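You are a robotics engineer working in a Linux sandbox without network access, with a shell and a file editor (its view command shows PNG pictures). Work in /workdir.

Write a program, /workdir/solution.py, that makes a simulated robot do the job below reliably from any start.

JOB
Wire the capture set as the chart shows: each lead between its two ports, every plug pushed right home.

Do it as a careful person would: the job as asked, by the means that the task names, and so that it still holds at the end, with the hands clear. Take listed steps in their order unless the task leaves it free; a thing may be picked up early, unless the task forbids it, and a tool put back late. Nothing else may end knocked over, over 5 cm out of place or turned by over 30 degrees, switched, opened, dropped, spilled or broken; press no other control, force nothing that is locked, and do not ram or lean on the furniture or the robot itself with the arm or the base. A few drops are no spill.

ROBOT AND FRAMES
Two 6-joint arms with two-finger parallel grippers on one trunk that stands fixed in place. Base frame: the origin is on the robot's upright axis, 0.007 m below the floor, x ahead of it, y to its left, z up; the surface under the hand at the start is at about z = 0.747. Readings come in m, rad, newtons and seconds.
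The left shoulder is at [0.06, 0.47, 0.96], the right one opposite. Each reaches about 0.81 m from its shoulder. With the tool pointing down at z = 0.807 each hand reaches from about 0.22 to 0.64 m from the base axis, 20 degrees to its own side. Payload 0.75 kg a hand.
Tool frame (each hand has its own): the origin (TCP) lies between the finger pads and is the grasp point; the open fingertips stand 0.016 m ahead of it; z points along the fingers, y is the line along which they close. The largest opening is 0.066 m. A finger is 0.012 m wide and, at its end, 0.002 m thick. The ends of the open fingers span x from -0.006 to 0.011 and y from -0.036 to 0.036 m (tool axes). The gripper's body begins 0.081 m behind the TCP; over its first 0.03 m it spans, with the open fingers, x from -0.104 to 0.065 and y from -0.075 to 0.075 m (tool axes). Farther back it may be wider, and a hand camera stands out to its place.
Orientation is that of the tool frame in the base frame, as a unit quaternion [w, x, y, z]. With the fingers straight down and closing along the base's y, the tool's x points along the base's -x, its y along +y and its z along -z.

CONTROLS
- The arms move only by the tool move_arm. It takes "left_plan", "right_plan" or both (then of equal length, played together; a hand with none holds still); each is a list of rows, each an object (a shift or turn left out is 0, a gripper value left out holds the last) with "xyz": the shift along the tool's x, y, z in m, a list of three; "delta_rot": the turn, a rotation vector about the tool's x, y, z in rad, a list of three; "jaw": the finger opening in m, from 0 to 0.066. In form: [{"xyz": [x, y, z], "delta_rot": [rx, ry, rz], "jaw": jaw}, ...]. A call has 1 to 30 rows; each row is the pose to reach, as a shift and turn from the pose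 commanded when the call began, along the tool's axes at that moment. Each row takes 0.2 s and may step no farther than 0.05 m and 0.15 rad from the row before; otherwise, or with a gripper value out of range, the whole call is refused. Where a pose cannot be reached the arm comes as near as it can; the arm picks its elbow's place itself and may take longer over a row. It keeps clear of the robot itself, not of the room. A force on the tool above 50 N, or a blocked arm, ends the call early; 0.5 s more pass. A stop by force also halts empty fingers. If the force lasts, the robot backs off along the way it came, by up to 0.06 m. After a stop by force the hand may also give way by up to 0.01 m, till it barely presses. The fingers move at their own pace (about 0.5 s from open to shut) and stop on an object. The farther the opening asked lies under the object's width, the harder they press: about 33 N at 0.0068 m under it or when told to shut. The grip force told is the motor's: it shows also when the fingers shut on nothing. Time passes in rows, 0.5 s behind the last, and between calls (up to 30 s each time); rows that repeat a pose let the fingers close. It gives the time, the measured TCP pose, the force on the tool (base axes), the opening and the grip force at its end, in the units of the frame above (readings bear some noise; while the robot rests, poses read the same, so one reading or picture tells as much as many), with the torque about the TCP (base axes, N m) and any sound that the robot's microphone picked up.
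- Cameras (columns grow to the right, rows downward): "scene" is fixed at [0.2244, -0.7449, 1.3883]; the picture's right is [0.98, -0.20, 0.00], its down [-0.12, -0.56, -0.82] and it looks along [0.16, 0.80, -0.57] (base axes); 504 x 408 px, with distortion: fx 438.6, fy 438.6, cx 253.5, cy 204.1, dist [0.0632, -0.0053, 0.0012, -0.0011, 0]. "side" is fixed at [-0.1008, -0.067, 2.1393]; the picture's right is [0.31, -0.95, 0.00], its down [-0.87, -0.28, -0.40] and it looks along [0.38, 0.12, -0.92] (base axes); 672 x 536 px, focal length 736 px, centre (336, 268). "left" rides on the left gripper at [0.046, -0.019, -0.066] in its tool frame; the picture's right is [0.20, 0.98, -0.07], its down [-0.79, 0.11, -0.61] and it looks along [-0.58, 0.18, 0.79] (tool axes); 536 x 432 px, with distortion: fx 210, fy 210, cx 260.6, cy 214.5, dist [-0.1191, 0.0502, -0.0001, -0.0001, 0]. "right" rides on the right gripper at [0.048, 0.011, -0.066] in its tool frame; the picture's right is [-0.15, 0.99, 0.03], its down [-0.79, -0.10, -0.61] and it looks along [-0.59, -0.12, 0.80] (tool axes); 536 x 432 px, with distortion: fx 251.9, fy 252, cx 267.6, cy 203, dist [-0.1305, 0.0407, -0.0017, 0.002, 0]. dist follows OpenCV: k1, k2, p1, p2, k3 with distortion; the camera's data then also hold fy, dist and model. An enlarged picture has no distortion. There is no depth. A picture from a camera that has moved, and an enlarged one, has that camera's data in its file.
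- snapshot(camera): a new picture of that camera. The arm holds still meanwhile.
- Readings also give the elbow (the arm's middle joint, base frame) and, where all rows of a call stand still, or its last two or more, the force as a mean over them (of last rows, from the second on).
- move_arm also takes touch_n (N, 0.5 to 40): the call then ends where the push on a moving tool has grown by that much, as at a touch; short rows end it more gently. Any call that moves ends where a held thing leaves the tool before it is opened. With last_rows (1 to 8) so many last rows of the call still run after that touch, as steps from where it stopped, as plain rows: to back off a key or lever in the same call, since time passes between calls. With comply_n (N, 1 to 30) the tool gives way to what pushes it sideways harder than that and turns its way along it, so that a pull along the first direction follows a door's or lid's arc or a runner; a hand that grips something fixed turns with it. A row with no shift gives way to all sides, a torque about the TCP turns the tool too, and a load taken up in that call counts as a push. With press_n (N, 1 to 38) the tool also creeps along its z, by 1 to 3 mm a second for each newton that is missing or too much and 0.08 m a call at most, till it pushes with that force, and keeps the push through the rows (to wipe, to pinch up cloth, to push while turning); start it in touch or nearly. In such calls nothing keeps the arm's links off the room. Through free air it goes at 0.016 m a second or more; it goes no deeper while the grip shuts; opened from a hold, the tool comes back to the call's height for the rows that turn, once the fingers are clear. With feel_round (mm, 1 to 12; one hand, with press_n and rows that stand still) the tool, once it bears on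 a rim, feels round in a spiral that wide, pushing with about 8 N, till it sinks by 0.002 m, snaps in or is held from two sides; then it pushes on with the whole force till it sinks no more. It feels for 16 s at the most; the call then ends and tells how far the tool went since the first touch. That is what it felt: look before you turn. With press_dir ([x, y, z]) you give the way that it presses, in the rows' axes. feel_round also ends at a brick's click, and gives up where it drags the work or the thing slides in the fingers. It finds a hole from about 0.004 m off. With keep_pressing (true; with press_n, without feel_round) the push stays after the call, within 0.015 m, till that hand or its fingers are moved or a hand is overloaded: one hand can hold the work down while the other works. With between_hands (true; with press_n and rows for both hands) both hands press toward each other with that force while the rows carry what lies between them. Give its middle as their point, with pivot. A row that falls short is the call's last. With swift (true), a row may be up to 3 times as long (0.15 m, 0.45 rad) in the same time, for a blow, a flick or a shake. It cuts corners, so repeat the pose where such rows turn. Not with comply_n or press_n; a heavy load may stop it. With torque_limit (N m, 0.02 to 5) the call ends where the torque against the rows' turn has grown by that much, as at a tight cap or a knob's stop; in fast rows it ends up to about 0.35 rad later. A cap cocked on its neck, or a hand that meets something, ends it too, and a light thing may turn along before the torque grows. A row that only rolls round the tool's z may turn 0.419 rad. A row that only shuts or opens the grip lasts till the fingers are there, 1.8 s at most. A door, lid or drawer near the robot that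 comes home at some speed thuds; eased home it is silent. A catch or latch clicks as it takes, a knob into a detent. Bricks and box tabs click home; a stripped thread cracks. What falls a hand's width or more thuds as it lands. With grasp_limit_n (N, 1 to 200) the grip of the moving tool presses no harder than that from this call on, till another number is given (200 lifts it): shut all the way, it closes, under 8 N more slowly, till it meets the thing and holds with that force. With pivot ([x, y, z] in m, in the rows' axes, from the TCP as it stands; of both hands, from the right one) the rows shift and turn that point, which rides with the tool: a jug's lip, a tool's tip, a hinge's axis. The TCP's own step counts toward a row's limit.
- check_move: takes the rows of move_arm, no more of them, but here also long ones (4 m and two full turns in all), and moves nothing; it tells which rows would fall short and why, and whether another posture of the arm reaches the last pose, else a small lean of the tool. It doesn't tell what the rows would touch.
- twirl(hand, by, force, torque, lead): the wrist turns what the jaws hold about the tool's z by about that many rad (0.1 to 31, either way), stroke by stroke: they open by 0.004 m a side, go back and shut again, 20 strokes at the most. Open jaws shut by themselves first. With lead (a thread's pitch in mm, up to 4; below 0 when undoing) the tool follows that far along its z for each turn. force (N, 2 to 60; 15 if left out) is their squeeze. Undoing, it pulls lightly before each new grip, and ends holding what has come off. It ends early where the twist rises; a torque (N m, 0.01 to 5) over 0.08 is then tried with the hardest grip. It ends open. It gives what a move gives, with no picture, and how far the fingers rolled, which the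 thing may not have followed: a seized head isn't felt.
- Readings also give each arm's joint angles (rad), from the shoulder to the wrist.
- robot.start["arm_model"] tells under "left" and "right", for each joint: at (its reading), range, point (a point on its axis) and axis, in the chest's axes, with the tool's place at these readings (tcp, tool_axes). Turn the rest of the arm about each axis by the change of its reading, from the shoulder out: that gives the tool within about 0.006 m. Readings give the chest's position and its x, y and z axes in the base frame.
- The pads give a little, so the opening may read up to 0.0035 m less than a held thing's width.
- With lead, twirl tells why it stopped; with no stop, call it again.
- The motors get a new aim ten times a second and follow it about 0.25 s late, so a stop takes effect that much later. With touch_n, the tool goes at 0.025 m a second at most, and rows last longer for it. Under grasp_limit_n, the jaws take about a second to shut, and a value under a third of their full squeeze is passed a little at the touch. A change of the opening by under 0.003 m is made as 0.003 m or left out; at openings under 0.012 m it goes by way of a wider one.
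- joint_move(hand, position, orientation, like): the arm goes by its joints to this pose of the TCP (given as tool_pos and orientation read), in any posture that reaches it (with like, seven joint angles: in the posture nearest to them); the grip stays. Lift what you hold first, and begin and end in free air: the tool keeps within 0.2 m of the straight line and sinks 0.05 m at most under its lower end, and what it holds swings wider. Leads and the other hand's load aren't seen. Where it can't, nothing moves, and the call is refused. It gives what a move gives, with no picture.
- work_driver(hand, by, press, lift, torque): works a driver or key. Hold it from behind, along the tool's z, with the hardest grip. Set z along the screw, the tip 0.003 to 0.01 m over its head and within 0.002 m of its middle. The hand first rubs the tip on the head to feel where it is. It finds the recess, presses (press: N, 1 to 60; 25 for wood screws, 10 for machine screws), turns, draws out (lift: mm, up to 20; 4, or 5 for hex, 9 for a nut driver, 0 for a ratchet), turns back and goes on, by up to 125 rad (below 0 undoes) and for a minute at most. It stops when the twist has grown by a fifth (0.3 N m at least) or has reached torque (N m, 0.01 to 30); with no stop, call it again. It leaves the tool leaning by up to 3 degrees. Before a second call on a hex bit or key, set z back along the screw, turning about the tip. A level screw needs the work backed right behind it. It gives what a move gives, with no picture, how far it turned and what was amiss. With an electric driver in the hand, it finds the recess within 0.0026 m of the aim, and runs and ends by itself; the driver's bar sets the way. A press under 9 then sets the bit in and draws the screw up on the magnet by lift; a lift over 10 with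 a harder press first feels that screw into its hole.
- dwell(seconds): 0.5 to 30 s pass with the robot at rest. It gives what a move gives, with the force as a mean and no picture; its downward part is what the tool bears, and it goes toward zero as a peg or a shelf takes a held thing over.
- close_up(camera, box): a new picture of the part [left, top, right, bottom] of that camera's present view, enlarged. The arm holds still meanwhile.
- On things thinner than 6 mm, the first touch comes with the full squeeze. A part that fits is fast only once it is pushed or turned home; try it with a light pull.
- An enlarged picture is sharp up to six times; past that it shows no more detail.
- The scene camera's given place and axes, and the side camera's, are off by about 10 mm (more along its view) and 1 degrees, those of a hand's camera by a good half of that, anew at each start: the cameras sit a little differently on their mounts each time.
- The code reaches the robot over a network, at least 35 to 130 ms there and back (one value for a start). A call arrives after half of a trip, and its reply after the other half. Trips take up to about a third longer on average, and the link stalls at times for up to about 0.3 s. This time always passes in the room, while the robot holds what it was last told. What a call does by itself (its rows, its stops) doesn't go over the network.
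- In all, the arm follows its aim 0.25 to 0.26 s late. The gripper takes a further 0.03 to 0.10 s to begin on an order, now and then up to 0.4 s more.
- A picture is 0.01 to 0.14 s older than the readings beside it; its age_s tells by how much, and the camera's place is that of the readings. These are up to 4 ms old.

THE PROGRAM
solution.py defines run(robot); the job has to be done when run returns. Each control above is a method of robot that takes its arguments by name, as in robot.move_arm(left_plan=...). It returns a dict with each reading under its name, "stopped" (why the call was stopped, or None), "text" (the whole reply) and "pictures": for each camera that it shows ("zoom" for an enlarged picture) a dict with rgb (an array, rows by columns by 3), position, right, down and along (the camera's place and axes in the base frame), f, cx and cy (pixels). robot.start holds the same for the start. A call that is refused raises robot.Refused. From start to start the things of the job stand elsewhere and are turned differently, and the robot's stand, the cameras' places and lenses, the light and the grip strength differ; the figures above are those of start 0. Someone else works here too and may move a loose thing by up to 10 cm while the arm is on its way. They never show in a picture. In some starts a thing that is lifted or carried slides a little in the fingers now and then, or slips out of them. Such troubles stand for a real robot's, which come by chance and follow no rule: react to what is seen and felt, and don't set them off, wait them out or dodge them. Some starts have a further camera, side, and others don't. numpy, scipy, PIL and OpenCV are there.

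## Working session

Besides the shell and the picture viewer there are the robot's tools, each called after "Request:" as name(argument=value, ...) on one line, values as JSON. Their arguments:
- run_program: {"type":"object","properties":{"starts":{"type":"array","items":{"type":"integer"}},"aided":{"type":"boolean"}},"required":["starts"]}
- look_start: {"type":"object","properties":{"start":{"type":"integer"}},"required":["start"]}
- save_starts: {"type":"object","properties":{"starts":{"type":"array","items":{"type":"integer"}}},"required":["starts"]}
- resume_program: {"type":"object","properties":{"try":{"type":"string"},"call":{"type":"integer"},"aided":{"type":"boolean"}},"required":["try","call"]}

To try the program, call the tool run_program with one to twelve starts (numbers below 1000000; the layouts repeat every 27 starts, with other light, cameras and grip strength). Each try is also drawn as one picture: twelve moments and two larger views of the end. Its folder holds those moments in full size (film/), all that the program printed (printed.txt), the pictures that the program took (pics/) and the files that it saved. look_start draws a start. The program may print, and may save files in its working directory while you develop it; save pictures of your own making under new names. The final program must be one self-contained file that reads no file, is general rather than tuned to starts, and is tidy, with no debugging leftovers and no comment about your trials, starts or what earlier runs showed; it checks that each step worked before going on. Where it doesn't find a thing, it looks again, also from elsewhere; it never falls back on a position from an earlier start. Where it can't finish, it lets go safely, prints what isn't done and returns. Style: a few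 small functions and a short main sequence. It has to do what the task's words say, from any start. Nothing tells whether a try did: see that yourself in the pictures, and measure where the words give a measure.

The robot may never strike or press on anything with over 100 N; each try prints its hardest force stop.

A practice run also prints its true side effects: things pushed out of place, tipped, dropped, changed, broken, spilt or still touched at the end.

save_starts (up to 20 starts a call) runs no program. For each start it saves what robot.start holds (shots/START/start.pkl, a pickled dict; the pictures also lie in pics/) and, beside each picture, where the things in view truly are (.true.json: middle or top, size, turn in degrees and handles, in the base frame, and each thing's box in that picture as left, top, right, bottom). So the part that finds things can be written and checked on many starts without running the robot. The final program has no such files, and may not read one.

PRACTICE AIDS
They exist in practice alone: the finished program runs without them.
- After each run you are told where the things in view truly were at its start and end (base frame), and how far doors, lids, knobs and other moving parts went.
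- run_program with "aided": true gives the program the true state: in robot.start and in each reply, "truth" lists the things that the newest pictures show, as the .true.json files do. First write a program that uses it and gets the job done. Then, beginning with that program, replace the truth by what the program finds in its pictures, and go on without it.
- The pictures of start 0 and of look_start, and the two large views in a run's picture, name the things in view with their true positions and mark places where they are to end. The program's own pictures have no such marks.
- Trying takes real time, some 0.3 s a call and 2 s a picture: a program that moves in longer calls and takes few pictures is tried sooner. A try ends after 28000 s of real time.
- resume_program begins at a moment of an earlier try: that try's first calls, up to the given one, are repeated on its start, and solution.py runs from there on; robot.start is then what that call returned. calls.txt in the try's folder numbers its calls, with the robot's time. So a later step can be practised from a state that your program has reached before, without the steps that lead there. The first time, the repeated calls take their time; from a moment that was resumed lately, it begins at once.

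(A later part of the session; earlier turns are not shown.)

```bash
cd /workdir && cat dev/parts/00_head.py dev/parts/10_geom.py dev/parts/20_arm.py
```

```text
"""Wire the capture set: each lead between its two ports, every plug pushed home."""

import itertools
from collections import namedtuple

import cv2
import numpy as np
from scipy import ndimage
from scipy.spatial.transform import Rotation


class Trouble(Exception):
    """A step did not work."""


# ---------------------------------------------------------------- geometry

UP = np.array([0.0, 0.0, 1.0])
inv = np.linalg.inv
norm = np.linalg.norm


def unit(v):
    return v / (norm(v, axis=-1, keepdims=True) + 1e-12)


def frame(shift=(0, 0, 0), turn=(0, 0, 0)):
    """The 4 x 4 pose with this origin and this rotation vector."""
    pose = np.eye(4)
    pose[:3, :3] = cv2.Rodrigues(np.asarray(turn, float))[0]
    pose[:3, 3] = shift
    return pose


def turn_of(pose):
    return Rotation.from_matrix(pose[:3, :3]).as_rotvec()


def heading(pose):
    return np.arctan2(pose[1, 0], pose[0, 0])


def moved(pose, shift):
    return frame(shift) @ pose


def place(pose, points):
    return (np.reshape(points, (-1, 3)) @ pose[:3, :3].T + pose[:3, 3]).reshape(np.shape(points))


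def leaning(tilt):
    """The tool in a level frame: fingers down, their tips swung ahead by tilt degrees."""
    return frame(turn=(0, np.pi - np.radians(tilt), 0))


def tool_at(point, tilt=0, yaw=0, roll=0):
    return frame(point, UP * np.radians(yaw)) @ frame(turn=(np.radians(roll), 0, 0)) @ leaning(tilt)


def pieces(start, end, count):
    """A line cut into segments, as an array count x 2 x coordinates."""
    stops = np.linspace(start, end, count + 1)
    return np.stack([stops[:-1], stops[1:]], 1)


def grid(*axes):
    return np.stack(np.meshgrid(*axes, indexing="ij"), -1)


def search(score, reach, step):
    """The best of the values within reach, by ever finer grids, and its score."""
    tries = grid(*[np.arange(-round(r / s), round(r / s) + 1) * s for r, s in zip(reach, step)])
    for finer in (2, 4, 8, 16):
        tries = tries.reshape(-1, len(step))
        scores = score(tries)
        best = tries[scores.argmax()]
        tries = best + grid(*[np.arange(-2, 3) * s / finer if r else [0] for r, s in zip(reach, step)])
    return best, scores.max()


def solve(residuals, spread, start=None, rounds=4):
    """Robust Gauss-Newton: residuals come in sigmas, spread is the prior sigma of each unknown."""
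    spread = np.asarray(spread, float)
    x = np.zeros(len(spread)) if start is None else start / spread
    for k in range(rounds):
        r = residuals(x * spread)
        slopes = np.array([residuals((x + d) * spread) - r for d in np.eye(len(x)) * 1e-4]).T * 1e4
        step = np.zeros(len(x))
        for tolerance in (300, 20, 6, 2, 2) if k == 0 else (2, 2):
            weighed = slopes.T / (1 + ((r + slopes @ step) / tolerance) ** 2)
            step = -np.linalg.solve(weighed @ slopes + np.eye(len(x)), weighed @ r + x)
        x = x + step
    return x * spread


# ---------------------------------------------------------------- pictures

def lookup(image, pixels, outside=np.nan):
    """The image's values at pixel places, for an array of places of any shape."""
    flat = pixels.reshape(-1, 2).astype(np.float32)
    padded = np.resize(flat, (len(flat) // 1024 + 1, 1024, 2))
    values = cv2.remap(image, padded, None, cv2.INTER_LINEAR, borderValue=(outside,) * 4)
    return values.reshape(-1, *image.shape[2:])[:len(flat)].reshape(pixels.shape[:-1] + image.shape[2:])


def blur(image, sigma):
    return cv2.GaussianBlur(image, (0, 0), sigma)


def camera_pose(picture):
    axes = np.array([picture["right"], picture["down"], picture["along"]]).T
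    return frame(picture["position"], turn_of(axes))


class View:
    """An undistorted picture with the pose of its camera; what it doesn't show is NaN."""

    def __init__(self, rgb, pose, focal, centre):
        self.rgb, self.told, self.focal, self.centre = np.float32(rgb), pose, focal, np.array(centre)
        self.grey = self.rgb.mean(2)

    @property
    def pose(self):
        return self.told

    def pixels(self, points, pose=None):
        local = place(inv(self.pose if pose is None else pose), points)
        return local[..., :2] / np.maximum(local[..., 2:], 1e-4) * self.focal + self.centre

    def around(self, point, radius):
        """The part round this point, seen head-on at four pixels to the millimetre."""
        local, half = place(inv(self.pose), point), round(radius * 4000)
        pose = self.pose @ frame(turn=unit(np.cross(UP, local)) * np.arccos(unit(local)[2]))
        rays = grid(np.arange(-half, half), np.arange(-half, half), [4000 * norm(local)])[:, :, 0].swapaxes(0, 1)
        return View(lookup(self.rgb, self.pixels(place(pose, rays))), pose, 4000 * norm(local), (half, half))


def edge_steps(image, ends, gap):
    """The change of the image across segments (pixel ends): its value on their left less that on their right."""
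    middle, normal = ends.mean(-2), unit(ends[..., 1, :] - ends[..., 0, :])[..., ::-1] * [gap, -gap]
    return np.nan_to_num(lookup(image, middle + normal) - lookup(image, middle - normal))


# ---------------------------------------------------------------- arms

JOINTS = [0, 1, 3, 4, 5, 6]                                     # the model's third joint is a blank
STIFFNESS = np.array([200, 200, 200, 40, 200, 40.0])            # N m / rad
FRICTION_LAG = np.array([[-3, -30, -9, -12, -7, -2], [3, 9, 10, 0, 5, 9]]) / 1000   # rad, turning down / up
OPEN = 0.066
WHOLE = (0, 0, 536, 432)
TIP_CORNERS = np.array([[-0.0021, 0, 0.016], [0.0075, 0, 0.016]])


class Chain:
    """Kinematics of one arm, kept to the postures with the wrist bent downwards."""

    def __init__(self, start, name):
        model, chest = start["arm_model"][name], np.array(start["chest position"])
        self.rest = np.array(model["at"])[JOINTS]
        self.points = np.array(model["point"])[JOINTS] + chest
        self.axes = unit(np.array(model["axis"])[JOINTS])
        self.tool = frame(model["tcp"] + chest, turn_of(np.array(model["tool_axes"]).T))
        self.ends = np.array(model["range"])[JOINTS] + [0.004, -0.004]
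        self.limits = self.ends + [0.04, -0.04]
        self.limits[2, 0], self.limits[3], self.limits[4, 0] = 0.12, (-1.8, 1.8), 0.2

    def forward(self, q):
        """The tool's pose and the Jacobian at these joint angles."""
        pose, axes, points = np.eye(4), [], []
        for axis, point, angle in zip(self.axes, self.points, q - self.rest):
            axes.append(pose[:3, :3] @ axis)
            points.append(place(pose, point))
            joint = frame(turn=axis * angle)
            joint[:3, 3] = point - joint[:3, :3] @ point
            pose = pose @ joint
        pose = pose @ self.tool
        return pose, np.hstack([np.cross(axes, pose[:3, 3] - points), axes]).T

    def pose(self, q):
        return self.forward(q)[0]

    def angles(self, goal, q, limited=True):
        """The joint angles near q for this pose, or None if it is out of reach."""
        if limited and place(goal, (0, 0, -0.2))[0] < 0.19:
            return None                                         # the wrist would meet the robot's body
        for _ in range(40):
            pose, jacobian = self.forward(q)
            miss = np.r_[goal[:3, 3] - pose[:3, 3], turn_of(goal[:3, :3] @ pose[:3, :3].T)]
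            if np.abs(miss).max() < 1e-5:
                return q
            step = np.linalg.solve(jacobian.T @ jacobian + 1e-5 * np.eye(6), jacobian.T @ miss)
            q = q + step * min(1, 0.3 / np.abs(step).max())
            if limited:
                q = np.clip(q, *self.limits.T)
        return None if limited else q


def between(start, goal, step, turn_step):
    """Evenly spaced poses on the straight way, the goal included."""
    shift, turn = goal[:3, 3] - start[:3, 3], turn_of(inv(start) @ goal)
    count = int(max(norm(shift) / step, norm(turn) / turn_step)) + 1
    return [moved(start @ frame(turn=turn * t), shift * t) for t in np.arange(1, count + 1) / count]


def finger_outline(jaw, length):
    """Corners of one finger as the hand's camera sees it: down its front edge, along its tip, up its back."""
    front, back = TIP_CORNERS + [[0, jaw / 2, 0], [0, jaw / 2 + 0.0025, 0]]
    return np.array([front + np.array([-0.35, 0.094, -1]) * length, front, back - [0, 0.0025, 0],
                     back, back + np.array([0.208, 0.42, -1]) * length])


class HandView(View):
    """A picture by a hand's camera, whose pose follows the calibration."""

    def __init__(self, picture, arm):
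        super().__init__(picture["rgb"], camera_pose(picture), picture["f"], (picture["cx"], picture["cy"]))
        self.arm, self.jaw = arm, arm.width
        self.read = arm.chain.angles(self.told @ inv(arm.told_mount), arm.read, False)

    @property
    def pose(self):
        return self.arm.chain.pose(self.read + self.arm.offsets) @ self.arm.mount

    def blank_fingers(self):
        covered = np.zeros(self.grey.shape, np.uint8)
        corners = finger_outline(self.jaw - 0.002, 0.045) + [0, 0, 0.001]
        corners = np.r_[corners, corners[[-1, 0]] + [0, 0.06, 0], corners[:1] + [-0.06, 0, -0.05]]
        for side in (1, -1):
            cv2.fillPoly(covered, [self.pixels(corners * [1, side, 1], self.arm.mount).astype(np.int32)], 1)
        self.rgb[covered > 0] = self.grey[covered > 0] = np.nan


class Arm:
    """One arm with its camera. Poses are true ones: the readings, corrected by the calibration."""

    def __init__(self, robot, name):
        self.robot, self.name = robot, name
        self.side = 1 if name == "left" else -1
        self.chain = Chain(robot.start, name)
        self.offsets = np.zeros(6)                              # true joint angles less the read ones
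        self.lag = FRICTION_LAG.copy()
        self.take(robot.start)
        self.command, self.in_step, self.snaps = self.read, False, 0
        self.told_mount = inv(self.pose) @ camera_pose(robot.start["pictures"][name])
        self.mount, self.tips_seen = self.told_mount, None
        self.lens = robot.start["pictures"][name]

    def take(self, reply):
        w, *xyz = reply[self.name + "_orientation"]
        pose = frame(reply[self.name + "_tool_pos"], Rotation.from_quat([*xyz, w]).as_rotvec())
        self.read = self.chain.angles(pose, np.array(reply[self.name + "_joint angles"])[JOINTS], False)
        self.force = np.array(reply[self.name + "_force"])
        self.width = reply[self.name + "_width"]

    @property
    def q(self):
        return self.read + self.offsets

    @property
    def pose(self):
        return self.chain.pose(self.q)

    def solve(self, goal):
        q = self.chain.angles(goal, self.chain.rest)
        inside = q is not None and self.chain.limits[5, 0] < q[5] - self.offsets[5] < self.chain.limits[5, 1]
        return q if inside else None

    def reaches(self, goal):
        return self.solve(goal) is not None

    def send(self, commands, jaw=None, **options):
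        """Play these commanded joint angles, a row each."""
        commands, poses = np.clip(commands, *self.chain.ends.T), [self.chain.pose(self.command)]
        for q in commands:
            poses += between(poses[-1], self.chain.pose(q), 0.045, 0.14)
        for first in range(1, len(poses), 30):
            steps = [inv(poses[first - 1]) @ pose for pose in poses[first:first + 30]]
            rows = [{"xyz": step[:3, 3].tolist(), "delta_rot": turn_of(step).tolist()} for step in steps]
            if jaw is not None:
                rows[0]["jaw"] = float(jaw)
            reply = self.robot.move_arm(**{self.name + "_plan": rows}, **options)
            self.take(reply)
            self.snaps += "snap" in reply["text"]
            if reply["stopped"] or "out of reach" in reply["text"]:
                self.command, self.in_step = self.read, False
                raise Trouble(f"the {self.name} arm {reply['stopped'] or 'fell short'}")
        self.command = commands[-1]

    def follow(self, path, jaw=None, push=(0, 0, 0)):
        """Run through true joint angles to a gentle stop, leading each joint by its friction and by the last push."""
        path = [self.q, *path]
        path[-1:] = [path[-1] + (path[-2] - path[-1]) * rest for rest in (0.45, 0.15, 0.04, 0, 0)]
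        way, commands, turned_at = np.zeros(6), [], self.q
        for k, (before, q) in enumerate(zip(path, path[1:]), 2 - len(path)):
            now = np.where(np.abs(q - before) > 2e-5, np.sign(q - before), way)
            turned_at, way = np.where(now == way, turned_at, before), now
            lead = self.lag.mean(0) + way * (self.lag[1] - self.lag[0]) / 2
            strain = self.chain.forward(q)[1][:3].T @ push / STIFFNESS * np.interp(k, [-5, -1], [0, 1])
            commands.append(q - self.offsets + lead + strain)
        self.send(commands, jaw)
        surprise = self.command - self.read - lead
        for j in np.flatnonzero((np.abs(path[-1] - turned_at) > 0.015) & (np.abs(surprise) < 0.025)):
            if not np.any(push):
                self.lag[int(way[j] > 0), j] += 0.4 * surprise[j]

    def line(self, goal, step):
        path = [self.q]
        for pose in between(self.pose, goal, step, 0.1):
            path.append(self.chain.angles(pose, path[-1], False))
        return path[1:]

    def move(self, goal, step=0.01, **how):
        """A short straight move."""
        path = self.line(goal, step)
        if np.abs(np.diff([self.q, *path], axis=0)).max() > 0.6 or norm(self.chain.pose(path[-1]) - goal) > 0.003:
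            raise Trouble(f"the {self.name} arm can't go that way")
        self.follow(path, **how)

    def swing(self, goal, jaw=None, step=0.035):
        """A long move: the fingers go straight, the wrist goes by its joints and so stays off its dead point."""
        end = self.solve(goal)
        if end is None:
            raise Trouble(f"the {self.name} arm can't reach there")
        poses = between(self.pose, goal, step, 3 * step)
        path = np.linspace(self.q, end, len(poses) + 1)[1:]
        for q, wanted in zip(path, poses):
            for _ in range(3):
                pose, jacobian = self.chain.forward(q)
                slopes = jacobian[:3, :3]
                q[:3] += np.linalg.solve(slopes.T @ slopes + 1e-3 * np.eye(3), slopes.T @ (wanted - pose)[:3, 3])
        self.follow(path, jaw)

    def press(self, force):
        """Push with this force from where the tool stands, yielding to all sides."""
        jacobian = self.chain.forward(self.q)[1]
        step = self.chain.angles(moved(self.pose, unit(force) * 0.0015), self.q, False) - self.q
        lead = self.lag.mean(0) + np.tanh(step / 0.0005) * (self.lag[1] - self.lag[0]) / 2
        self.send([self.read + step + lead + jacobian[:3].T @ force / STIFFNESS] * 2)

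    def relax(self):
        self.send(np.linspace(self.command, self.read + self.lag.mean(0), 5)[1:])

    def grip(self, jaw, limit=200):
        self.send([self.command] * 5, jaw, grasp_limit_n=limit)

    def get_in_step(self):
        """Rows count from the commanded pose, which a stop blurs: name it anew."""
        pose = self.chain.pose(self.command)
        x, y, z, w = Rotation.from_matrix(pose[:3, :3]).as_quat()
        self.take(self.robot.joint_move(hand=self.name, position=pose[:3, 3].tolist(), orientation=[w, x, y, z],
                                        like=np.insert(self.command, 2, 0).tolist()))
        self.in_step = True

    def look(self, box=WHOLE):
        reply = self.robot.close_up(camera=self.name, box=[int(edge) for edge in box])
        view = HandView(reply["pictures"]["zoom"], self)
        self.read = view.read
        if self.tips_seen is not None:
            view.blank_fingers()
        return view

    def find_fingers(self, view):
        """Learn from the open fingers' outline how the camera sits on the hand."""
        corners = finger_outline(view.jaw, 0.03)
        edges = np.r_[pieces(*corners[:2], 10), pieces(*corners[1:3], 5), pieces(*corners[3:], 10)]
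        edges = np.r_[edges, edges[:, ::-1] * [1, -1, 1]]
        image = blur(view.grey, 2) / (np.median(view.grey) + 8)
        shift, fit = search(lambda shifts: np.tanh(3 * edge_steps(
            image, view.pixels(edges + shifts[:, None, None], self.told_mount), 2)).mean(1), [0.024] * 3, [0.0012] * 3)
        log('fingers', shift * 1000, round(fit, 2))
        if fit > 0.35:
            self.mount = moved(self.told_mount, -shift)
            self.tips_seen = place(inv(self.mount), TIP_CORNERS.mean(0))

    def look_at(self, point, radius):
        """An enlarged picture of what lies within this radius of the point."""
        lens, local = self.lens, place(inv(self.pose @ self.mount), point)
        matrix = np.array([[lens["f"], 0, lens["cx"]], [0, lens["f"], lens["cy"]], [0, 0, 1]])
        dist = np.array(lens.get("dist", np.zeros(5)), float)
        middle = cv2.projectPoints(local[None], np.zeros(3), np.zeros(3), matrix, dist)[0].ravel()
        size = np.array(WHOLE[2:])
        half = size * np.clip(lens["f"] * radius / max(local[2], 0.01) / size[1], 1 / 12, 1 / 2)
        middle = np.clip(middle, half, size - half)
        return self.look([*(middle - half), *(middle + half)])
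```

```bash
cd /workdir && cat dev/parts/45_plan.py dev/parts/50_job.py
```

```text
# ---------------------------------------------------------------- choosing a move

Move = namedtuple("Move", "arm plug port hold spot")            # spot: where the plug is laid; None for into its port
LIFT = 0.05
TABLE = grid(np.arange(-0.195, -0.05, 0.01), np.arange(-0.33, 0.441, 0.01), [0]).reshape(-1, 3)     # in the row's frame


def hold_for(shape, tilt, along=0.0, rise=0.0):
    """The tool in a plug's frame: the fingertips beside the plug, this much above its underside."""
    tips = place(leaning(tilt), TIP_CORNERS)
    return moved(leaning(tilt), (along - tips[:, 0].mean(), 0, rise - shape.height / 2 - tips[:, 2].min()))


def jaw_for(shape):
    return shape.width + 0.013


def clears_boxes(bench, tool):
    """Whether the half-open hand keeps off the boxes and the chart behind them."""
    fingers = [finger_outline(0.032, length) for length in np.arange(0.01, 0.1, 0.005)]
    body = [(0.065, 0.045, -0.05), (0.065, 0.075, -0.081), (-0.104, 0.075, -0.081), (-0.104, 0.075, -0.12)]
    points = np.vstack([*fingers, body])
    x, _, z = place(inv(bench.row) @ tool, np.r_[points, points * [1, -1, 1]]).T
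    return np.all(x < np.where(z < 0.04, -0.001, 0.055 + 0.35 * z))


def lifted(bench, tool):
    """The pose above this one, and back from the boxes, that a carry starts or ends in."""
    near = max(0, place(inv(bench.row), tool[:3, 3])[0] + 0.06)
    return moved(tool, UP * LIFT - bench.row[:3, 0] * near)


def can_pick(arm, bench, tool):
    return (tool[1, 3] * arm.side > -0.05 and clears_boxes(bench, moved(tool, (0.003, 0, 0)))
            and arm.reaches(tool) and arm.reaches(lifted(bench, tool)))


def can_plug(arm, bench, port, hold, spare=0.0):
    seat = bench.seat(port) @ frame((spare, 0, 0))
    return (clears_boxes(bench, seat @ hold)
            and all(arm.reaches(seat @ frame(shift) @ hold) for shift in ((spare - 0.002, 0, 0), (-0.04 - 5 * spare, 0, 0.01))))


def plugging_holds(bench, plug, port, along=0.0):
    """The arms and holds with which the plug can be pushed into its port, the handiest first."""
    middle = (plug.pose + bench.port(port))[1, 3]
    holds = []
    for tilt, arm in itertools.product(tilts_near(20), sorted(bench.arms, key=lambda arm: -arm.side * middle)):
        further_back = (hold_for(plug.shape, tilt, x) for x in np.arange(along, -0.0051, -0.002))
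        holds += [(arm, hold) for hold in further_back if can_plug(arm, bench, port, hold, 0.0025)][:1]
    return holds


def finger_patch(plug, along):
    """Points of the table under and between the open fingertips."""
    half = jaw_for(plug.shape) / 2 + 0.003
    return place(plug.pose, grid(along + np.arange(-0.008, 0.0081, 0.001), np.arange(-half, half, 0.001), [0]).reshape(-1, 3))


def roomiest(survey, plug, places=np.arange(-0.004, 0.0021, 0.002)):
    """Where along the plug the fingers have most room, and how much of it other leads take up."""
    crowds = np.array([survey.clutter(finger_patch(plug, along), plug.colour).mean() for along in places])
    best = np.argmin(crowds + np.minimum(3 * np.abs(places), 0.015 + 0.2 * np.abs(places)))
    return places[best], crowds[best]


def clear_spots(survey, plug, costs):
    """Poses to lay the plug in, the cheapest and clearest first."""
    points = place(survey.bench.row, TABLE + UP * (plug.shape.height / 2 - PORT_HEIGHT))
    patch = grid(np.arange(-0.05, 0.028, 0.002), np.arange(-0.024, 0.025, 0.002), [0]).reshape(-1, 3)
    costs = costs + 0.3 * np.sqrt(survey.clutter(points[:, None] + patch, plug.colour).mean(1))
    for other in survey.plugs.values():
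        costs += (other is not plug) * (norm(points - other.pose[:3, 3], axis=1) < 0.04)
    return [frame(point, turn_of(survey.bench.row)) for point in points[np.argsort(costs)[:250]]]


def handy_spots(survey, plug, port):
    """Spots from which the plug can go to its port, even if its lead turns it when it is let go."""
    bench, holds = survey.bench, plugging_holds(survey.bench, plug, port)[:4]
    spots = clear_spots(survey, plug, norm(TABLE - [-0.08, PORTS[port].along, 0], axis=1))
    for turn, spot in itertools.product((0.6, 0.35, 0.1), spots[::3]):
        if all(any(can_pick(arm, bench, spot @ frame(turn=UP * yaw) @ hold) for arm, hold in holds) for yaw in (turn, -turn)):
            yield spot


def waiting_spots(survey, port, first):
    """Spots close to the boxes for this port's plug, where the lead that is plugged in first won't lie on it."""
    lane, y = PORTS[first].along, survey.on_table(port)[1]
    aside = (TABLE[:, 1] - lane) * np.sign(PORTS[port].along - lane)
    return clear_spots(survey, survey.plugs[port], np.abs(TABLE[:, 1] - y) - 3 * TABLE[:, 0] + (aside < 0.05))[:20]


def uncovered_spots(survey, port, along):
    """Spots nearby to which this port's plug can be drawn with the least taking other leads along."""
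    plug, shifts = survey.plugs[port], TABLE - survey.on_table(port)
    way = np.linspace(0, shifts @ survey.bench.row[:3, :3].T, 6)[:, :, None] + finger_patch(plug, along)[::3]
    swept = survey.clutter(way, plug.colour).mean((0, 2))
    return clear_spots(survey, plug, 4 * np.abs(norm(shifts, axis=1) - 0.045) + swept)[:20]


def move_to(bench, plug, port, spots, along=0.0, rise=0.0):
    """A way to take the plug to the first possible of these spots, turned towards the boxes as far as may be; or None."""
    tilts = sorted(range(-40, 45, 5), key=lambda tilt: abs(tilt - 15))
    holds = [(arm, frame(turn=UP * flip) @ hold_for(plug.shape, tilt, along * np.cos(flip), rise))
             for flip, tilt, arm in itertools.product((0, np.pi), tilts, bench.arms)]
    holds = [(arm, hold) for arm, hold in holds if can_pick(arm, bench, plug.pose @ hold)]
    for spot in spots if holds else ():
        for part, (arm, hold) in itertools.product((0, 0.5), holds):
            turned = spot @ frame(turn=UP * part * heading(inv(spot) @ plug.pose))
            if can_pick(arm, bench, turned @ hold):
                return Move(arm, plug, port, hold, turned)
    return None


def move_towards(survey, port, tries):
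    """The next move for this port's plug: out from other leads, into its port, or to where it is handier."""
    bench, plug = survey.bench, survey.plugs[port]
    along, crowd = roomiest(survey, plug)
    if crowd < 0.03 or tries % 3 == 2:
        for arm, hold in plugging_holds(bench, plug, port, along):
            if can_pick(arm, bench, plug.pose @ hold):
                return Move(arm, plug, port, hold, None)
        if move := move_to(bench, plug, port, handy_spots(survey, plug, port), along):
            return move
    on_body, on_cord = np.arange(-0.008, 0.0101, 0.002), np.arange(-0.04, -0.021, 0.002)
    for places in (np.r_[on_body, on_cord], on_cord):
        along, crowd = roomiest(survey, plug, places)
        rise = 0.0045 if crowd > 0.03 and along in on_body else 0
        if move := move_to(bench, plug, port, uncovered_spots(survey, port, along), along, rise):
            return move
    return None


def in_the_way(survey, port):
    """The loose plugs that this port's lead would come down on, or cut off from their ports."""
    lane, colour = PORTS[port].along, COLOUR[port]
    ends = [survey.on_table(name)[1] if name in survey.plugs else PORTS[name].along for name in CHART[colour]]
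    names = []
    for name, plug in survey.plugs.items():
        x, y, _ = survey.on_table(name)
        cut_off = (y - lane) * np.sign(PORTS[name].along - lane) < 0.03
        swept = x < -0.095 and min(lane, *ends) < y < max(lane, *ends) and plug.colour != colour
        if name != port and (cut_off or swept) and not survey.lies_under(colour, plug.colour):
            names.append(name)
    return names


def awkwardness(survey, port):
    """How much speaks against filling this port now."""
    plug = survey.plugs[port]
    way = np.linspace(plug.pose[:3, 3], place(survey.bench.port(port), (-0.05, 0, 0)), 400)
    hooks = sum(survey.lies_under(plug.colour, other) and survey.cover(way, other).any() for other in CHART)
    return (3 * hooks + len(in_the_way(survey, port)) + 1.5 * (roomiest(survey, plug)[1] > 0.03)
            + 0.1 * ORDER.index(port))


def choose_move(survey, tries):
    """The move to make now, counted among its port's tries; or None."""
    for port in sorted(survey.plugs, key=lambda port: awkwardness(survey, port) + 0.5 * max(tries[port] - 4, 0)):
        tries[port] += 1
        for name in in_the_way(survey, port) if tries[port] < 4 else ():
            along, crowd = roomiest(survey, survey.plugs[name])
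            move = move_to(survey.bench, survey.plugs[name], name, waiting_spots(survey, name, port), along)
            if move and crowd < 0.03:
                return move
        if move := move_towards(survey, port, tries[port] - 1):
            return move
    return None


# ---------------------------------------------------------------- handling plugs

def holds(arm, shape):
    return -0.003 < arm.width - shape.width < 0.0002


def close_on(arm, plug):
    """Grip the plug, and give the tool's pose in its frame."""
    arm.grip(0)
    if arm.width < 0.0015:
        raise Trouble(f"the fingers missed the {plug.colour} plug")
    x, _, z = place(inv(plug.pose), arm.pose[:3, 3])
    flip = np.pi * (arm.pose[:3, 1] @ plug.pose[:3, 1] < 0)
    tilt = np.degrees(np.arcsin(arm.pose[:3, 2] @ plug.pose[:3, 0])) * np.cos(flip)
    return frame((x, 0, z), UP * flip) @ leaning(tilt)


def pick_up(bench, move):
    """Look closely at the plug, press it flat between the fingers, grip it and lift it. Gives the hold on it."""
    arm, plug = move.arm, move.plug
    arm.swing(lifted(bench, plug.pose @ move.hold), jaw_for(plug.shape))
    arm.move(moved(plug.pose @ move.hold, UP * 0.03))
    plug = fit_plug(arm.look_at(plug.pose[:3, 3], 0.04), plug, (0.012, 0.012, 0, 0, 0, 0.3))
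    log(' hover', arm.robot.n, round(plug.fit, 2), (inv(move.plug.pose) @ plug.pose)[:2, 3] * 1000, tru(arm, plug))
    if plug.fit < 0.45:
        raise Trouble(f"the {plug.colour} plug isn't where it was")
    grasp = plug.pose @ move.hold
    arm.move(moved(grasp, UP * 0.017), 0.004)
    drift = (arm.pose - grasp)[:3, 3] - UP * 0.017
    if place(grasp, TIP_CORNERS)[:, 2].min() < bench.table + 0.002:
        arm.move(moved(grasp, UP * 0.004 - 0.7 * drift), 0.004)
        arm.grip(0, 3)
        log(' light', round((arm.width - plug.shape.width) * 1000, 1), (arm.pose - grasp)[:3, 3] @ plug.pose[:3, :3] * 1000, tru(arm, plug))
        for force in (4, 8, 11):
            arm.press(-force * UP)
            log('  tamp', (arm.pose - grasp)[:3, 3] @ plug.pose[:3, :3] * 1000, arm.force, tru(arm, plug))
        arm.relax()
    else:
        arm.move(moved(grasp, -0.7 * drift), 0.004)
    hold = close_on(arm, plug)
    log(' grip', round((arm.width - plug.shape.width) * 1000, 1), (hold - move.hold)[:3, 3] * 1000, tru(arm, plug._replace(pose=arm.pose @ inv(hold))))
    arm.move(moved(arm.pose, UP * 0.012), 0.006)
    return hold


def set_down(arm, bench, tool, shape):
    """Lay the held plug down; over a short way it is drawn along low."""
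    if apart(arm.pose, tool) > 0.07:
        arm.move(lifted(bench, moved(arm.pose, UP * (tool - arm.pose)[2, 3])))
        arm.swing(lifted(bench, tool), step=0.025)
    arm.swing(moved(tool, UP * 0.012), step=0.01)
    arm.move(tool, 0.004, push=-2 * UP)
    arm.grip(jaw_for(shape))
    arm.move(moved(arm.pose, UP * LIFT))


def nose_in(arm, mouth, hold, shape):
    """Bring the held plug to the pose where its tip meets the port, after dry runs to learn how the arm strays."""
    tip, bias = np.array([shape.length / 2 + shape.nose, 0, 0]), np.zeros(3)
    for gain in (1, 0.5, 0.4):
        arm.move(mouth @ frame(bias - [0.022, 0, 0]) @ hold, 0.008)
        arm.move(mouth @ frame(bias - [0.004, 0, 0]) @ hold, 0.004)
        miss = place(inv(mouth) @ arm.pose @ inv(hold), tip) - tip + [0.004, 0, 0]
        log('  aim', miss * 1000)
        bias -= gain * miss
        if gain < 1 and norm(miss[1:]) < 0.001:
            break
    arm.move(mouth @ frame(bias - [0.02, 0, 0]) @ hold, 0.008)
    arm.move(mouth @ frame(bias + [0.002, 0, 0]) @ hold, 0.004)


def push_home(arm, seat, hold, plug):
    """Push harder and harder, steering for the seat, till the plug snaps home or is stuck. Gives how far it stays out."""
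    tip, snaps, gaps = np.array([plug.shape.length / 2 + plug.shape.nose, 0, 0]), arm.snaps, []
    for force in (3, 6, 9, 12, 15, 18, 21, 6, 15, 20, 24):
        way = tip - place(inv(seat) @ arm.pose @ inv(hold), tip)
        gaps.append(way[0])
        log('  in', (force,), tipat(arm, seat, hold, plug))
        outside = force > 12 and gaps[0] - gaps[-1] < 0.0015 and gaps[-1] > plug.shape.nose - 0.003
        if arm.snaps > snaps or outside or gaps[-1] < -0.004 or norm(arm.force) > 43:
            break
        arm.press(seat[:3, :3] @ [force, *np.clip(3000 * way[1:], -force / 3, force / 3)])
    log('  end', (len(gaps) * 3 - 3,), arm.snaps > snaps, tipat(arm, seat, hold, plug))
    arm.relax()
    return gaps[-1]


def plug_in(arm, seat, hold, plug):
    """Push the held plug home and let go, trying a little higher and lower if need be. False if it doesn't go in."""
    snaps = arm.snaps
    for z in (0, 0.0018, -0.0018):
        aim = moved(seat, UP * z)
        nose_in(arm, aim @ frame((-plug.shape.nose, 0, 0)), hold, plug.shape)
        gap = push_home(arm, aim, hold, plug)
        if arm.snaps > snaps:
            arm.grip(jaw_for(plug.shape))
            arm.move(moved(arm.pose, UP * 0.025 - seat[:3, 0] * 0.004), 0.007)
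            return True
        if gap < -0.004 or not holds(arm, plug.shape):          # it has slid in the fingers
            break
    arm.move(seat @ frame((-0.04, 0, 0)) @ hold)
    return False


def inspect(bench, port):
    """The plug in this port as a hand's camera shows it from close by, or None."""
    seat = bench.seat(port)
    arm = max(bench.arms, key=lambda arm: arm.side * seat[1, 3])
    arm.swing(first_reachable(arm, (seat @ tool_at((x, 0, 0.03), tilt) for x in (-0.02, -0.05) for tilt in tilts_near(20))))
    guess = Plug(COLOUR[port], bench.shape(port), seat @ frame((-0.005, 0, 0)), 0)
    plug = fit_plug(arm.look_at(seat[:3, 3], 0.035), guess, (0.008, 0.003, 0, 0, 0, 0))
    log(' home?', port, arm.robot.n, round(plug.fit, 2), (inv(seat) @ plug.pose)[:2, 3] * 1000, tru(arm, plug))
    retire(arm, bench)
    return plug if plug.fit > 0.35 else None


def let_go(arm, bench):
    """Lay whatever the hand holds on the table, and lift the hand off."""
    if 0.0015 < arm.width < 0.022:
        height = place(arm.pose, TIP_CORNERS)[:, 2].min() - bench.table
        back = moved(lifted(bench, arm.pose), -UP * LIFT)
        arm.move(back)
        arm.move(moved(back, UP * (0.004 - height)))
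        arm.grip(0.032)
    arm.move(lifted(bench, arm.pose))


def carry_out(survey, move):
    """Do one move; True if its plug has snapped into its port."""
    bench, (arm, plug, port, _, spot) = survey.bench, move
    try:
        hold = pick_up(bench, move)
        if spot is None and holds(arm, plug.shape) and can_plug(arm, bench, port, hold):
            arm.move(lifted(bench, plug.pose @ hold))
            arm.swing(bench.seat(port) @ frame((-0.045, 0, 0.02)) @ hold, step=0.025)
            log(' held', tru(arm, plug._replace(pose=arm.pose @ inv(hold))))
            if plug_in(arm, bench.seat(port), hold, plug):
                return True
        if spot is None:
            spot = next((spot for spot in handy_spots(survey, plug, port) if can_pick(arm, bench, spot @ hold)), None)
        log(' lay down', spot is not None and spot[:2, 3] * 1000)
        if spot is None:
            raise Trouble(f"there is no good place for the {plug.colour} plug")
        set_down(arm, bench, spot @ hold, plug.shape)
    except Trouble as trouble:
        log(' TROUBLE', trouble, arm.robot.n)
        let_go(arm, bench)
    finally:
        retire(arm, bench)
    return False


def wire(bench, empty):
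    """Fill the empty ports one by one, taking each off the list."""
    tries = dict.fromkeys(COLOUR, 0)
    while empty and sum(tries.values()) < 30:
        survey = look_over(bench, empty)
        move = choose_move(survey, tries)
        log(report(survey, move))
        if move is None:
            raise Trouble("no loose plug is in sight and in reach")
        if carry_out(survey, move) and inspect(bench, move.port):
            empty.remove(move.port)
        if not empty:
            log('== %d None' % bench.arms[0].robot.n)
            empty += [port for port in COLOUR if not inspect(bench, port)]


def run(robot):
    log((robot := Rec(robot)).n)
    bench, empty = Bench([Arm(robot, "left"), Arm(robot, "right")]), list(COLOUR)
    try:
        for arm in bench.arms[::-1]:
            retire(arm, bench)
        for arm in bench.arms:
            calibrate(arm, bench)
            retire(arm, bench)
        log(keep_state(bench))
        log([inspect(bench, port) and 0 for port in COLOUR] and '')
        wire(bench, empty)
    except (Trouble, robot.Refused) as trouble:
        print(f"Stopped: {trouble}.")
    print(f"Not plugged in: {', '.join(empty)}." if empty else "All leads are plugged in.")
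    log(verdict(robot, bench))
```

```bash
cd /workdir && cat dev/parts/30_row.py dev/parts/35_calib.py dev/parts/40_plug.py
```

```text
# ---------------------------------------------------------------- the row of boxes

Port = namedtuple("Port", "kind along on_dark")                 # along: m to the left of TRACK, to within some percent
PORTS = {
    "CHARGE": Port("C", 0.391, False), "LOW": Port("A", 0.271, True), "MAIN": Port("barrel", 0.201, True),
    "POWER": Port("barrel", 0.104, True), "DISK": Port("A", 0.052, True), "TRACK": Port("A", 0.0, True),
    "LINK": Port("net", -0.052, True), "WEB": Port("net", -0.141, False), "DATA": Port("net", -0.197, False),
    "SYNC": Port("C", -0.314, True)}
HOLES = {"A": (0.0136, 0.006), "C": (0.0098, 0.004), "net": (0.0136, 0.0098), "barrel": (0.007, 0.007)}
PLATE = (0.026, 0.02)
PORT_HEIGHT = 0.032

# A plug's frame has its origin in the middle of the body, x towards the nose and z up.
Shape = namedtuple("Shape", "length width height rounding nose")
SHAPES = {"A": Shape(0.027, 0.017, 0.0097, 0.0018, 0.008), "C": Shape(0.0238, 0.013, 0.009, 0.0018, 0.0065),
          "net": Shape(0.025, 0.015, 0.013, 0.0018, 0.0115), "barrel": Shape(0.027, 0.0114, 0.0114, 0.0057, 0.009)}


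def on_face(cell, across, up):
    """A grid on a box's face, so many cells to either side, in a frame whose x leads into the box."""
    return grid([0], np.arange(-across, across + 1), np.arange(-up, up + 1))[0] * cell


def port_likeness(view, pose, port, cell, reach, soften):
    """Points of the face within reach (across, up) of the pose, and how much each looks like this port's middle."""
    half, more = (np.array([0.017, 0.0125]) / cell).astype(int), (np.array(reach) / cell).astype(int)
    offset = np.abs(on_face(cell, *half)[..., 1:])
    shade = np.float32((offset < np.array(PLATE) / 2).all(-1) | (not port.on_dark))
    shade[norm(offset / HOLES[port.kind], 2 if port.kind == "barrel" else np.inf, axis=-1) < 0.5] = -0.2
    seen = lookup(view.grey, view.pixels(place(pose, on_face(cell, *(half + more)))))
    scores = cv2.matchTemplate(blur(np.nan_to_num(seen), 0.8), blur(shade, 0.8 + soften / cell), cv2.TM_CCOEFF_NORMED)
    hidden = ndimage.maximum_filter(np.isnan(seen), (half * 1.7).astype(int))[half[0]:-half[0], half[1]:-half[1]]
    return place(pose, on_face(cell, *more)), scores * ~hidden


def find_row(view):
    """The pose of the row of ports that fits this view best, or None."""
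    marks = {}
    for port in {port._replace(along=0) for port in PORTS.values()}:
        marks[port] = np.zeros(view.grey.shape, np.float32)
        for distance in 0.14 * 1.2 ** np.arange(7):
            pose = frame((view.pose[0, 3] + distance, view.pose[1, 3], 0.77))
            points, scores = port_likeness(view, pose, port, 0.001, (0.35, 0.08), 0.0008)
            u, v = view.pixels(points[scores > 0.7]).astype(int).T
            np.maximum.at(marks[port], (v, u), scores[scores > 0.7] - 0.65)
    rolls_yaws = grid(np.arange(-0.15, 0.151, 0.015), [0], np.arange(-0.4, 0.41, 0.02)).reshape(-1, 3)
    ways = Rotation.from_rotvec(rolls_yaws).apply([0, 1, 0])
    near = {port: blur(ndimage.maximum_filter(mark, 11), 3) for port, mark in marks.items()}
    best, row = 0.6, None
    for anchor in PORTS.values():
        mark = marks[anchor._replace(along=0)]
        for v, u in np.argwhere((mark > 0.15) & (mark == ndimage.maximum_filter(mark, 15))):
            ray = np.r_[([u, v] - view.centre) / view.focal, 1]
            origins = place(view.pose, np.outer(0.12 * 1.012 ** np.arange(130), ray))[:, None] - ways * anchor.along
            i, j = np.nonzero((np.abs(origins - [0.53, 0.02, 0.77]) < [0.15, 0.2, 0.08]).all(-1))
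            votes = sum(lookup(near[port._replace(along=0)], view.pixels(origins[i, j] + ways[j] * port.along), 0)
                        for port in PORTS.values())
            if len(votes) and votes.max() > best:
                k = votes.argmax()
                best, row = votes[k], frame(origins[i[k], j[k]], rolls_yaws[j[k]])
    return row


def spot_port(view, pose, port, reach):
    """The pixel of a port's middle, sought within reach of this pose; None if it doesn't show."""
    eye = place(inv(pose), view.pose[:3, 3])
    grain = norm(eye) ** 2 / abs(eye[0]) / view.focal
    if grain > 0.003:
        return None
    points, scores = port_likeness(view, pose, port, 0.0004, (reach, reach), 0.5 * grain)
    i, j = np.unravel_index(scores.argmax(), scores.shape)
    around = np.s_[max(i - 2, 0):i + 3, max(j - 2, 0):j + 3]
    if scores[i, j] < 0.8 or np.count_nonzero(scores[around]) < 25:
        return None
    weights = np.exp((scores[around] - scores[i, j]) / np.ptp(scores[around]) * 8)
    return view.pixels(np.average(points[around].reshape(-1, 3), 0, weights.ravel()))


class Bench:
    """The ports' places and the arms' calibration, fitted together to all sightings of ports."""

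    def __init__(self, arms):
        self.arms, self.sightings = arms, []
        joints, camera = [0.02, 0.007, 0.007, 0.05, 0.025, 0.05], [0.007] * 3 + [0.01] * 3
        self.spread = np.r_[joints, camera, joints, camera,
                            0.1, 0.1, 0.05, 0.2, 0.03,                      # the row's place, turn and length
                            np.tile([0.0005, 0.001, 0.0005], len(PORTS)),
                            0.04]                                           # the size of all things with USB-C
        self.state = np.zeros(len(self.spread))
        self.row, self.spots = self.layout(self.state)

    @staticmethod
    def layout(state):
        row = frame(state[24:27] + [0.54, 0.02, 0.77], UP * state[27])
        along = np.outer([port.along for port in PORTS.values()], [0, 1 + state[28], 0])
        grown = np.outer([port.kind == "C" for port in PORTS.values()], [-0.04, 0, PORT_HEIGHT]) * state[-1]
        return row, place(row, along + grown + state[29:-1].reshape(-1, 3))

    @property
    def table(self):
        return self.row[2, 3] - PORT_HEIGHT

    def port(self, name):
        """A port's frame: its origin in the mouth, its x the way in."""
        return frame(self.spots[list(PORTS).index(name)], turn_of(self.row))

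    def shape(self, name):
        """The shape of the plug that fits this port."""
        kind = PORTS[name].kind
        return Shape(*np.multiply(SHAPES[kind], 1 + self.state[-1] * (kind == "C")))

    def seat(self, name):
        """The pose of a plug that is home in this port."""
        return self.port(name) @ frame((-self.shape(name).length / 2, 0, 0))

    def misses(self, state):
        spots, out = self.layout(state)[1], []
        for arm, own in zip(self.arms, state[:24].reshape(2, 12)):
            mount = arm.told_mount @ frame(own[6:9], own[9:])
            if arm.tips_seen is not None:
                out.append((place(mount, arm.tips_seen) - TIP_CORNERS.mean(0)) / 0.0002)
            for view, which, pixels in self.sightings:
                if view.arm is arm:
                    camera = arm.chain.pose(view.read + own[:6]) @ mount
                    sigma = 0.3 + 0.0003 * view.focal / norm(spots[which] - view.pose[:3, 3], axis=1, keepdims=True)
                    out.append(((view.pixels(spots[which], camera) - pixels) / sigma).ravel())
        return np.concatenate(out)

    def learn(self, view, reach=0.012, row=None):
        """Take in the ports that this view shows; gives their names."""
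        found = {}
        for name, port in PORTS.items():
            pixel = spot_port(view, self.port(name) if row is None else row @ frame((0, port.along, 0)), port, reach)
            if pixel is not None:
                found[name] = pixel
        if found:
            self.sightings.append((view, [list(PORTS).index(name) for name in found], np.array(list(found.values()))))
            self.state = solve(self.misses, self.spread, self.state, 1 if row is None else 4)
            self.row, self.spots = self.layout(self.state)
            for arm, own in zip(self.arms, self.state[:24].reshape(2, 12)):
                arm.offsets, arm.mount = own[:6], arm.told_mount @ frame(own[6:9], own[9:])
        return list(found)


def overlook(arm, bench):
    """Where a hand is out of the way and has its half of the table in view."""
    y = 0.06 + 0.24 * arm.side
    return tool_at((np.interp(y, *bench.spots[::-1, 1::-1].T) - 0.205, y, 1.15), 5)


def retire(arm, bench):
    arm.swing(overlook(arm, bench), OPEN)
    if not arm.in_step:
        arm.get_in_step()


def first_reachable(arm, poses):
    return next((pose for pose in poses if arm.reaches(pose)), None)


def tilts_near(tilt):
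    return sorted(range(-10, 45, 5), key=lambda other: abs(other - tilt))


def get_bearings(arm, bench):
    """Find the fingers and the row of ports with this arm's camera, from further places if need be."""
    places = [(0.33, 0.04 + y * arm.side) for y in (0.17, 0.11, 0.23, 0.28, 0.14)]
    for x, y in places:
        arm.swing(tool_at((x + 0.02, y, 0.87)), OPEN)
        arm.find_fingers(arm.look_at(place(arm.pose, (0, 0, 0.01)), 0.045))
        if arm.tips_seen is not None:
            break
    else:
        raise Trouble(f"the {arm.name} camera doesn't show the fingers")
    good = 0
    for (x, y), (z, tilt) in zip(places, itertools.cycle([(0.92, 35), (0.88, 20)])):
        arm.swing(first_reachable(arm, (tool_at((x, y, z), t) for t in tilts_near(tilt))))
        view = arm.look()
        row = find_row(view)
        good += row is not None and len(bench.learn(view, 0.015, row)) >= 3
        if good == 2:
            return
    raise Trouble(f"the {arm.name} camera doesn't show the ports")


def calibrate(arm, bench):
    """Look at the ports on this arm's side from all round, and from where a plug will go in."""
    get_bearings(arm, bench)
    names = [name for name in PORTS if bench.port(name)[1, 3] * arm.side > -0.03][::-arm.side]
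    slants = itertools.cycle([(35, 25, 12), (0, -25, 12), (35, -25, -12), (0, 25, -12)])
    far = [(name, (-0.1, 0, 0.065), *slant) for name, slant in zip(names, slants)]
    near = [(name, (-0.035, 0, 0.014), 20, 0, 0) for name in names[::-1]]
    aside = [(names[-1], (-0.035, y, 0.02), 20, 0, 0) for y in (-0.065, 0.065)]
    for name, offset, tilt, yaw, roll in far + aside + near:
        facing = bench.port(name) @ frame(turn=UP * np.radians(yaw))
        pose = first_reachable(arm, (facing @ tool_at(offset, t, 0, roll) for t in tilts_near(tilt)))
        if pose is not None:
            arm.swing(moved(pose, (-0.015, 0, 0.015)))
            arm.swing(pose)
            view = arm.look() if yaw else arm.look_at(bench.port(name)[:3, 3], 0.035)
            bench.learn(view, 0.02 if yaw else 0.008)
    arm.swing(moved(arm.pose, (-0.02, 0, 0.06)))


# ---------------------------------------------------------------- finding plugs

CHART = {"white": ("CHARGE", "LOW"), "black": ("MAIN", "POWER"), "orange": ("TRACK", "SYNC"), "blue": ("LINK", "DATA")}
COLOUR = {name: colour for colour, names in CHART.items() for name in names}
ORDER = ["TRACK", "CHARGE", "POWER", "MAIN", "LOW", "LINK", "SYNC", "DATA"]     # where nothing speaks for another
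Plug = namedtuple("Plug", "colour shape pose fit")
CELL = 0.001


def silhouette(shape, eyes):
    """Segments round a plug's body and boot as they show from each of these places in its frame."""
    half, strokes = np.array(shape[:3]) / 2, []
    for axis, count, radius in ((0, 12, shape.rounding), (1, 6, 0.0018), (2, 1, 0.0018)):
        end = np.eye(3)[axis] * half * (0.8 if axis == 0 else 1.1 - 1.4 * shape.rounding / shape.height)
        inner = (half - radius) * (end == 0)
        strokes.append(pieces([*-end, *inner, radius], [*end, *inner, radius], count))
    strokes.append(pieces([-half[0] - 0.004, 0, 0, 0, 0, 0, 0.0032], [-half[0] - 0.016, 0, 0, 0, 0, 0, 0.002], 7))
    strokes = np.concatenate(strokes + [stroke[:, ::-1] for stroke in strokes])
    spine, inner, radius = strokes[..., :3], strokes[..., 3:6], strokes[..., 6:]
    outward = unit(np.cross(eyes[:, None] - spine[:, 0], spine[:, 1] - spine[:, 0]))[:, :, None]
    return spine + np.sign(outward) * inner + radius * outward


def unlike(rgb, colour):
    """A picture that is dark where things have this colour, by about 1 against the table."""
    red, green, blue = np.moveaxis(np.log(rgb + 8), -1, 0)
    return {"orange": (green + blue) / 2 - red, "blue": red - blue,
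            "black": 1.3 * np.maximum(red, blue), "white": -2 * np.minimum(red, blue)}[colour]


def fit_plug(view, plug, reach):
    """The plug where its outline fits the view best, within reach (shifts, then turns, in its frame) of its pose."""
    view = view.around(plug.pose[:3, 3], 0.035 + max(reach[:3]))
    image, camera = unlike(blur(view.rgb, 2), plug.colour), inv(plug.pose) @ view.pose

    def score(tries):
        turns, which = np.unique(tries[:, 3:], axis=0, return_inverse=True)
        axes = Rotation.from_rotvec(turns).as_matrix()
        segments = np.einsum("nij,nskj->nski", axes, silhouette(plug.shape, camera[:3, 3] @ axes))
        ends = view.pixels(segments[which.ravel()] + tries[:, None, None, :3], camera)
        return np.tanh(3 * edge_steps(image, ends, 4)).mean(1)

    best, fit = search(score, reach, [0.0012] * 3 + [0.1] * 3)
    return plug._replace(pose=plug.pose @ frame(best[:3], best[3:]), fit=fit)


def closed(mask, size):
    return cv2.morphologyEx(np.float32(mask), cv2.MORPH_CLOSE, cv2.getStructuringElement(cv2.MORPH_ELLIPSE, (size, size)))


def colour_masks(rgb):
    """Where a map of the table shows each lead's colour."""
    masks = {}
    for colour, depth in {"white": 0.28, "black": 0.65, "orange": 0.4, "blue": 0.4}.items():
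        image = unlike(blur(rgb, 0.7), colour)
        image = np.uint8(np.clip(np.nan_to_num(image - np.nanmedian(image)) * 40 + 128, 0, 255))
        masks[colour] = (image + 40 * depth < cv2.medianBlur(image, 41)) & np.isfinite(rgb[..., 0])
    return masks


def without_specks(mask):
    """Only the long runs of a mask, which shadows and glints are not."""
    labels = ndimage.label(cv2.dilate(mask, np.ones((7, 7))))[0]
    long = [0] + [np.hypot(*labels[box].shape) > 65 for box in ndimage.find_objects(labels)]
    return mask * np.float32(long)[labels]


def apart(one, other):
    return norm((one - other)[:3, 3])


class Survey:
    """What lies on the table in front of the boxes: the loose plugs by their ports, and a map of each lead."""

    def __init__(self, bench, empty):
        self.bench, self.empty, self.found, self.plugs, self.leads = bench, empty, [], {}, {}
        self.origin = bench.row @ frame((-0.25, -0.395, 0.004 - PORT_HEIGHT))
        self.points = place(self.origin, grid(np.arange(244), np.arange(975), [0])[:, :, 0] * CELL)
        self.masks = {colour: np.zeros(self.points.shape[:2], np.float32) for colour in CHART}
        self.nearest = np.full(self.points.shape[:2], np.inf)
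        self.seats = [bench.seat(name) for name in COLOUR if name not in empty]

    def add(self, view):
        """Seek plugs in this view, and draw the leads anew where it is the closest so far."""
        pixels = view.pixels(self.points)
        rgb = lookup(view.rgb, pixels)
        for seat in self.seats:
            rgb[norm(pixels - view.pixels(seat[:3, 3]), axis=2) < 0.017 * view.focal / apart(seat, view.pose)] = np.nan
        distance = norm(self.points - view.pose[:3, 3], axis=2)
        closer = (distance < self.nearest) & np.isfinite(blur(rgb[..., 0], 1))
        self.nearest[closer] = distance[closer]
        for colour, mask in colour_masks(rgb).items():
            self.masks[colour][closer] = mask[closer]
            self.leads[colour] = without_specks(self.masks[colour])
            bulk = blur(closed(mask, 11), 5)
            for point in self.points[(bulk > 0.5) & (bulk == ndimage.maximum_filter(bulk, 25))][::-1][:8]:
                for shape in {self.bench.shape(name) for name in CHART[colour] if name in self.empty}:
                    guess = Plug(colour, shape, frame(point + UP * (shape.height / 2 - 0.004)), 0)
                    self.found.append(fit_plug(view, guess, (0.008, 0.008, 0, 0, 0, np.pi)))
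        self.plugs = {name: plug for colour in CHART for name, plug in self.match(colour) if plug}

    def match(self, colour):
        """This lead's empty ports, each with its plug or None; of two plugs alike, the left one goes left."""
        def merit(plugs):
            seen = [plug for plug in plugs if plug]
            if len(seen) < 2:
                return sum(plug.fit for plug in seen)
            left, right = seen
            return (left.fit + right.fit + 0.01 * (left.pose - right.pose)[1, 3]) * (apart(left.pose, right.pose) > 0.016)

        names = [name for name in CHART[colour] if name in self.empty]
        likely = [plug for plug in self.found if plug.colour == colour and plug.fit > 0.5]
        choices = [[None] + [plug for plug in likely if plug.shape == self.bench.shape(name)] for name in names]
        return zip(names, max(itertools.product(*choices), key=merit))

    def on_table(self, port):
        """Where this port's plug lies, in the row's frame and without its height."""
        return place(inv(self.bench.row), self.plugs[port].pose[:3, 3]) * [1, 1, 0]

    def cover(self, points, colour):
        """How far the lead of this colour covers these points."""
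        return lookup(self.leads[colour], place(inv(self.origin), points)[..., 1::-1] / CELL, 0)

    def clutter(self, points, colour):
        """How far leads of other colours, and plugs in their ports, take up these points."""
        return (sum(self.cover(points, other) for other in CHART if other != colour)
                + sum(norm((points - seat[:3, 3])[..., :2], axis=-1) < 0.022 for seat in self.seats))

    def lies_under(self, colour, other):
        """Whether the other lead crosses over this one, as a gap in it shows."""
        pieces_of = ndimage.label(self.leads[colour], np.ones((3, 3)))[0]
        bridged = ndimage.maximum_filter(pieces_of, 15) > ndimage.minimum_filter(np.where(pieces_of, pieces_of, 9999), 15)
        return other != colour and (bridged * self.leads[other]).sum() > 15


def look_over(bench, empty):
    """Survey the table from above, and from further places while a plug is missing."""
    survey = Survey(bench, empty)
    for shift, tilt in (((0, 0, 0), 0), ((-0.02, 0.05, -0.08), -8), ((0, -0.05, -0.12), 10)):
        for arm in bench.arms:
            if tilt:
                arm.swing(moved(overlook(arm, bench), shift) @ frame(turn=(0, -np.radians(tilt), 0)))
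            x, y, _ = arm.pose[:3, 3]
            for side in (-0.15, 0.15):
                survey.add(arm.look_at((x + 0.08, y + side, bench.table), 0.17))
            if tilt:
                retire(arm, bench)
        if len(survey.plugs) == len(empty):
            break
    return survey
```

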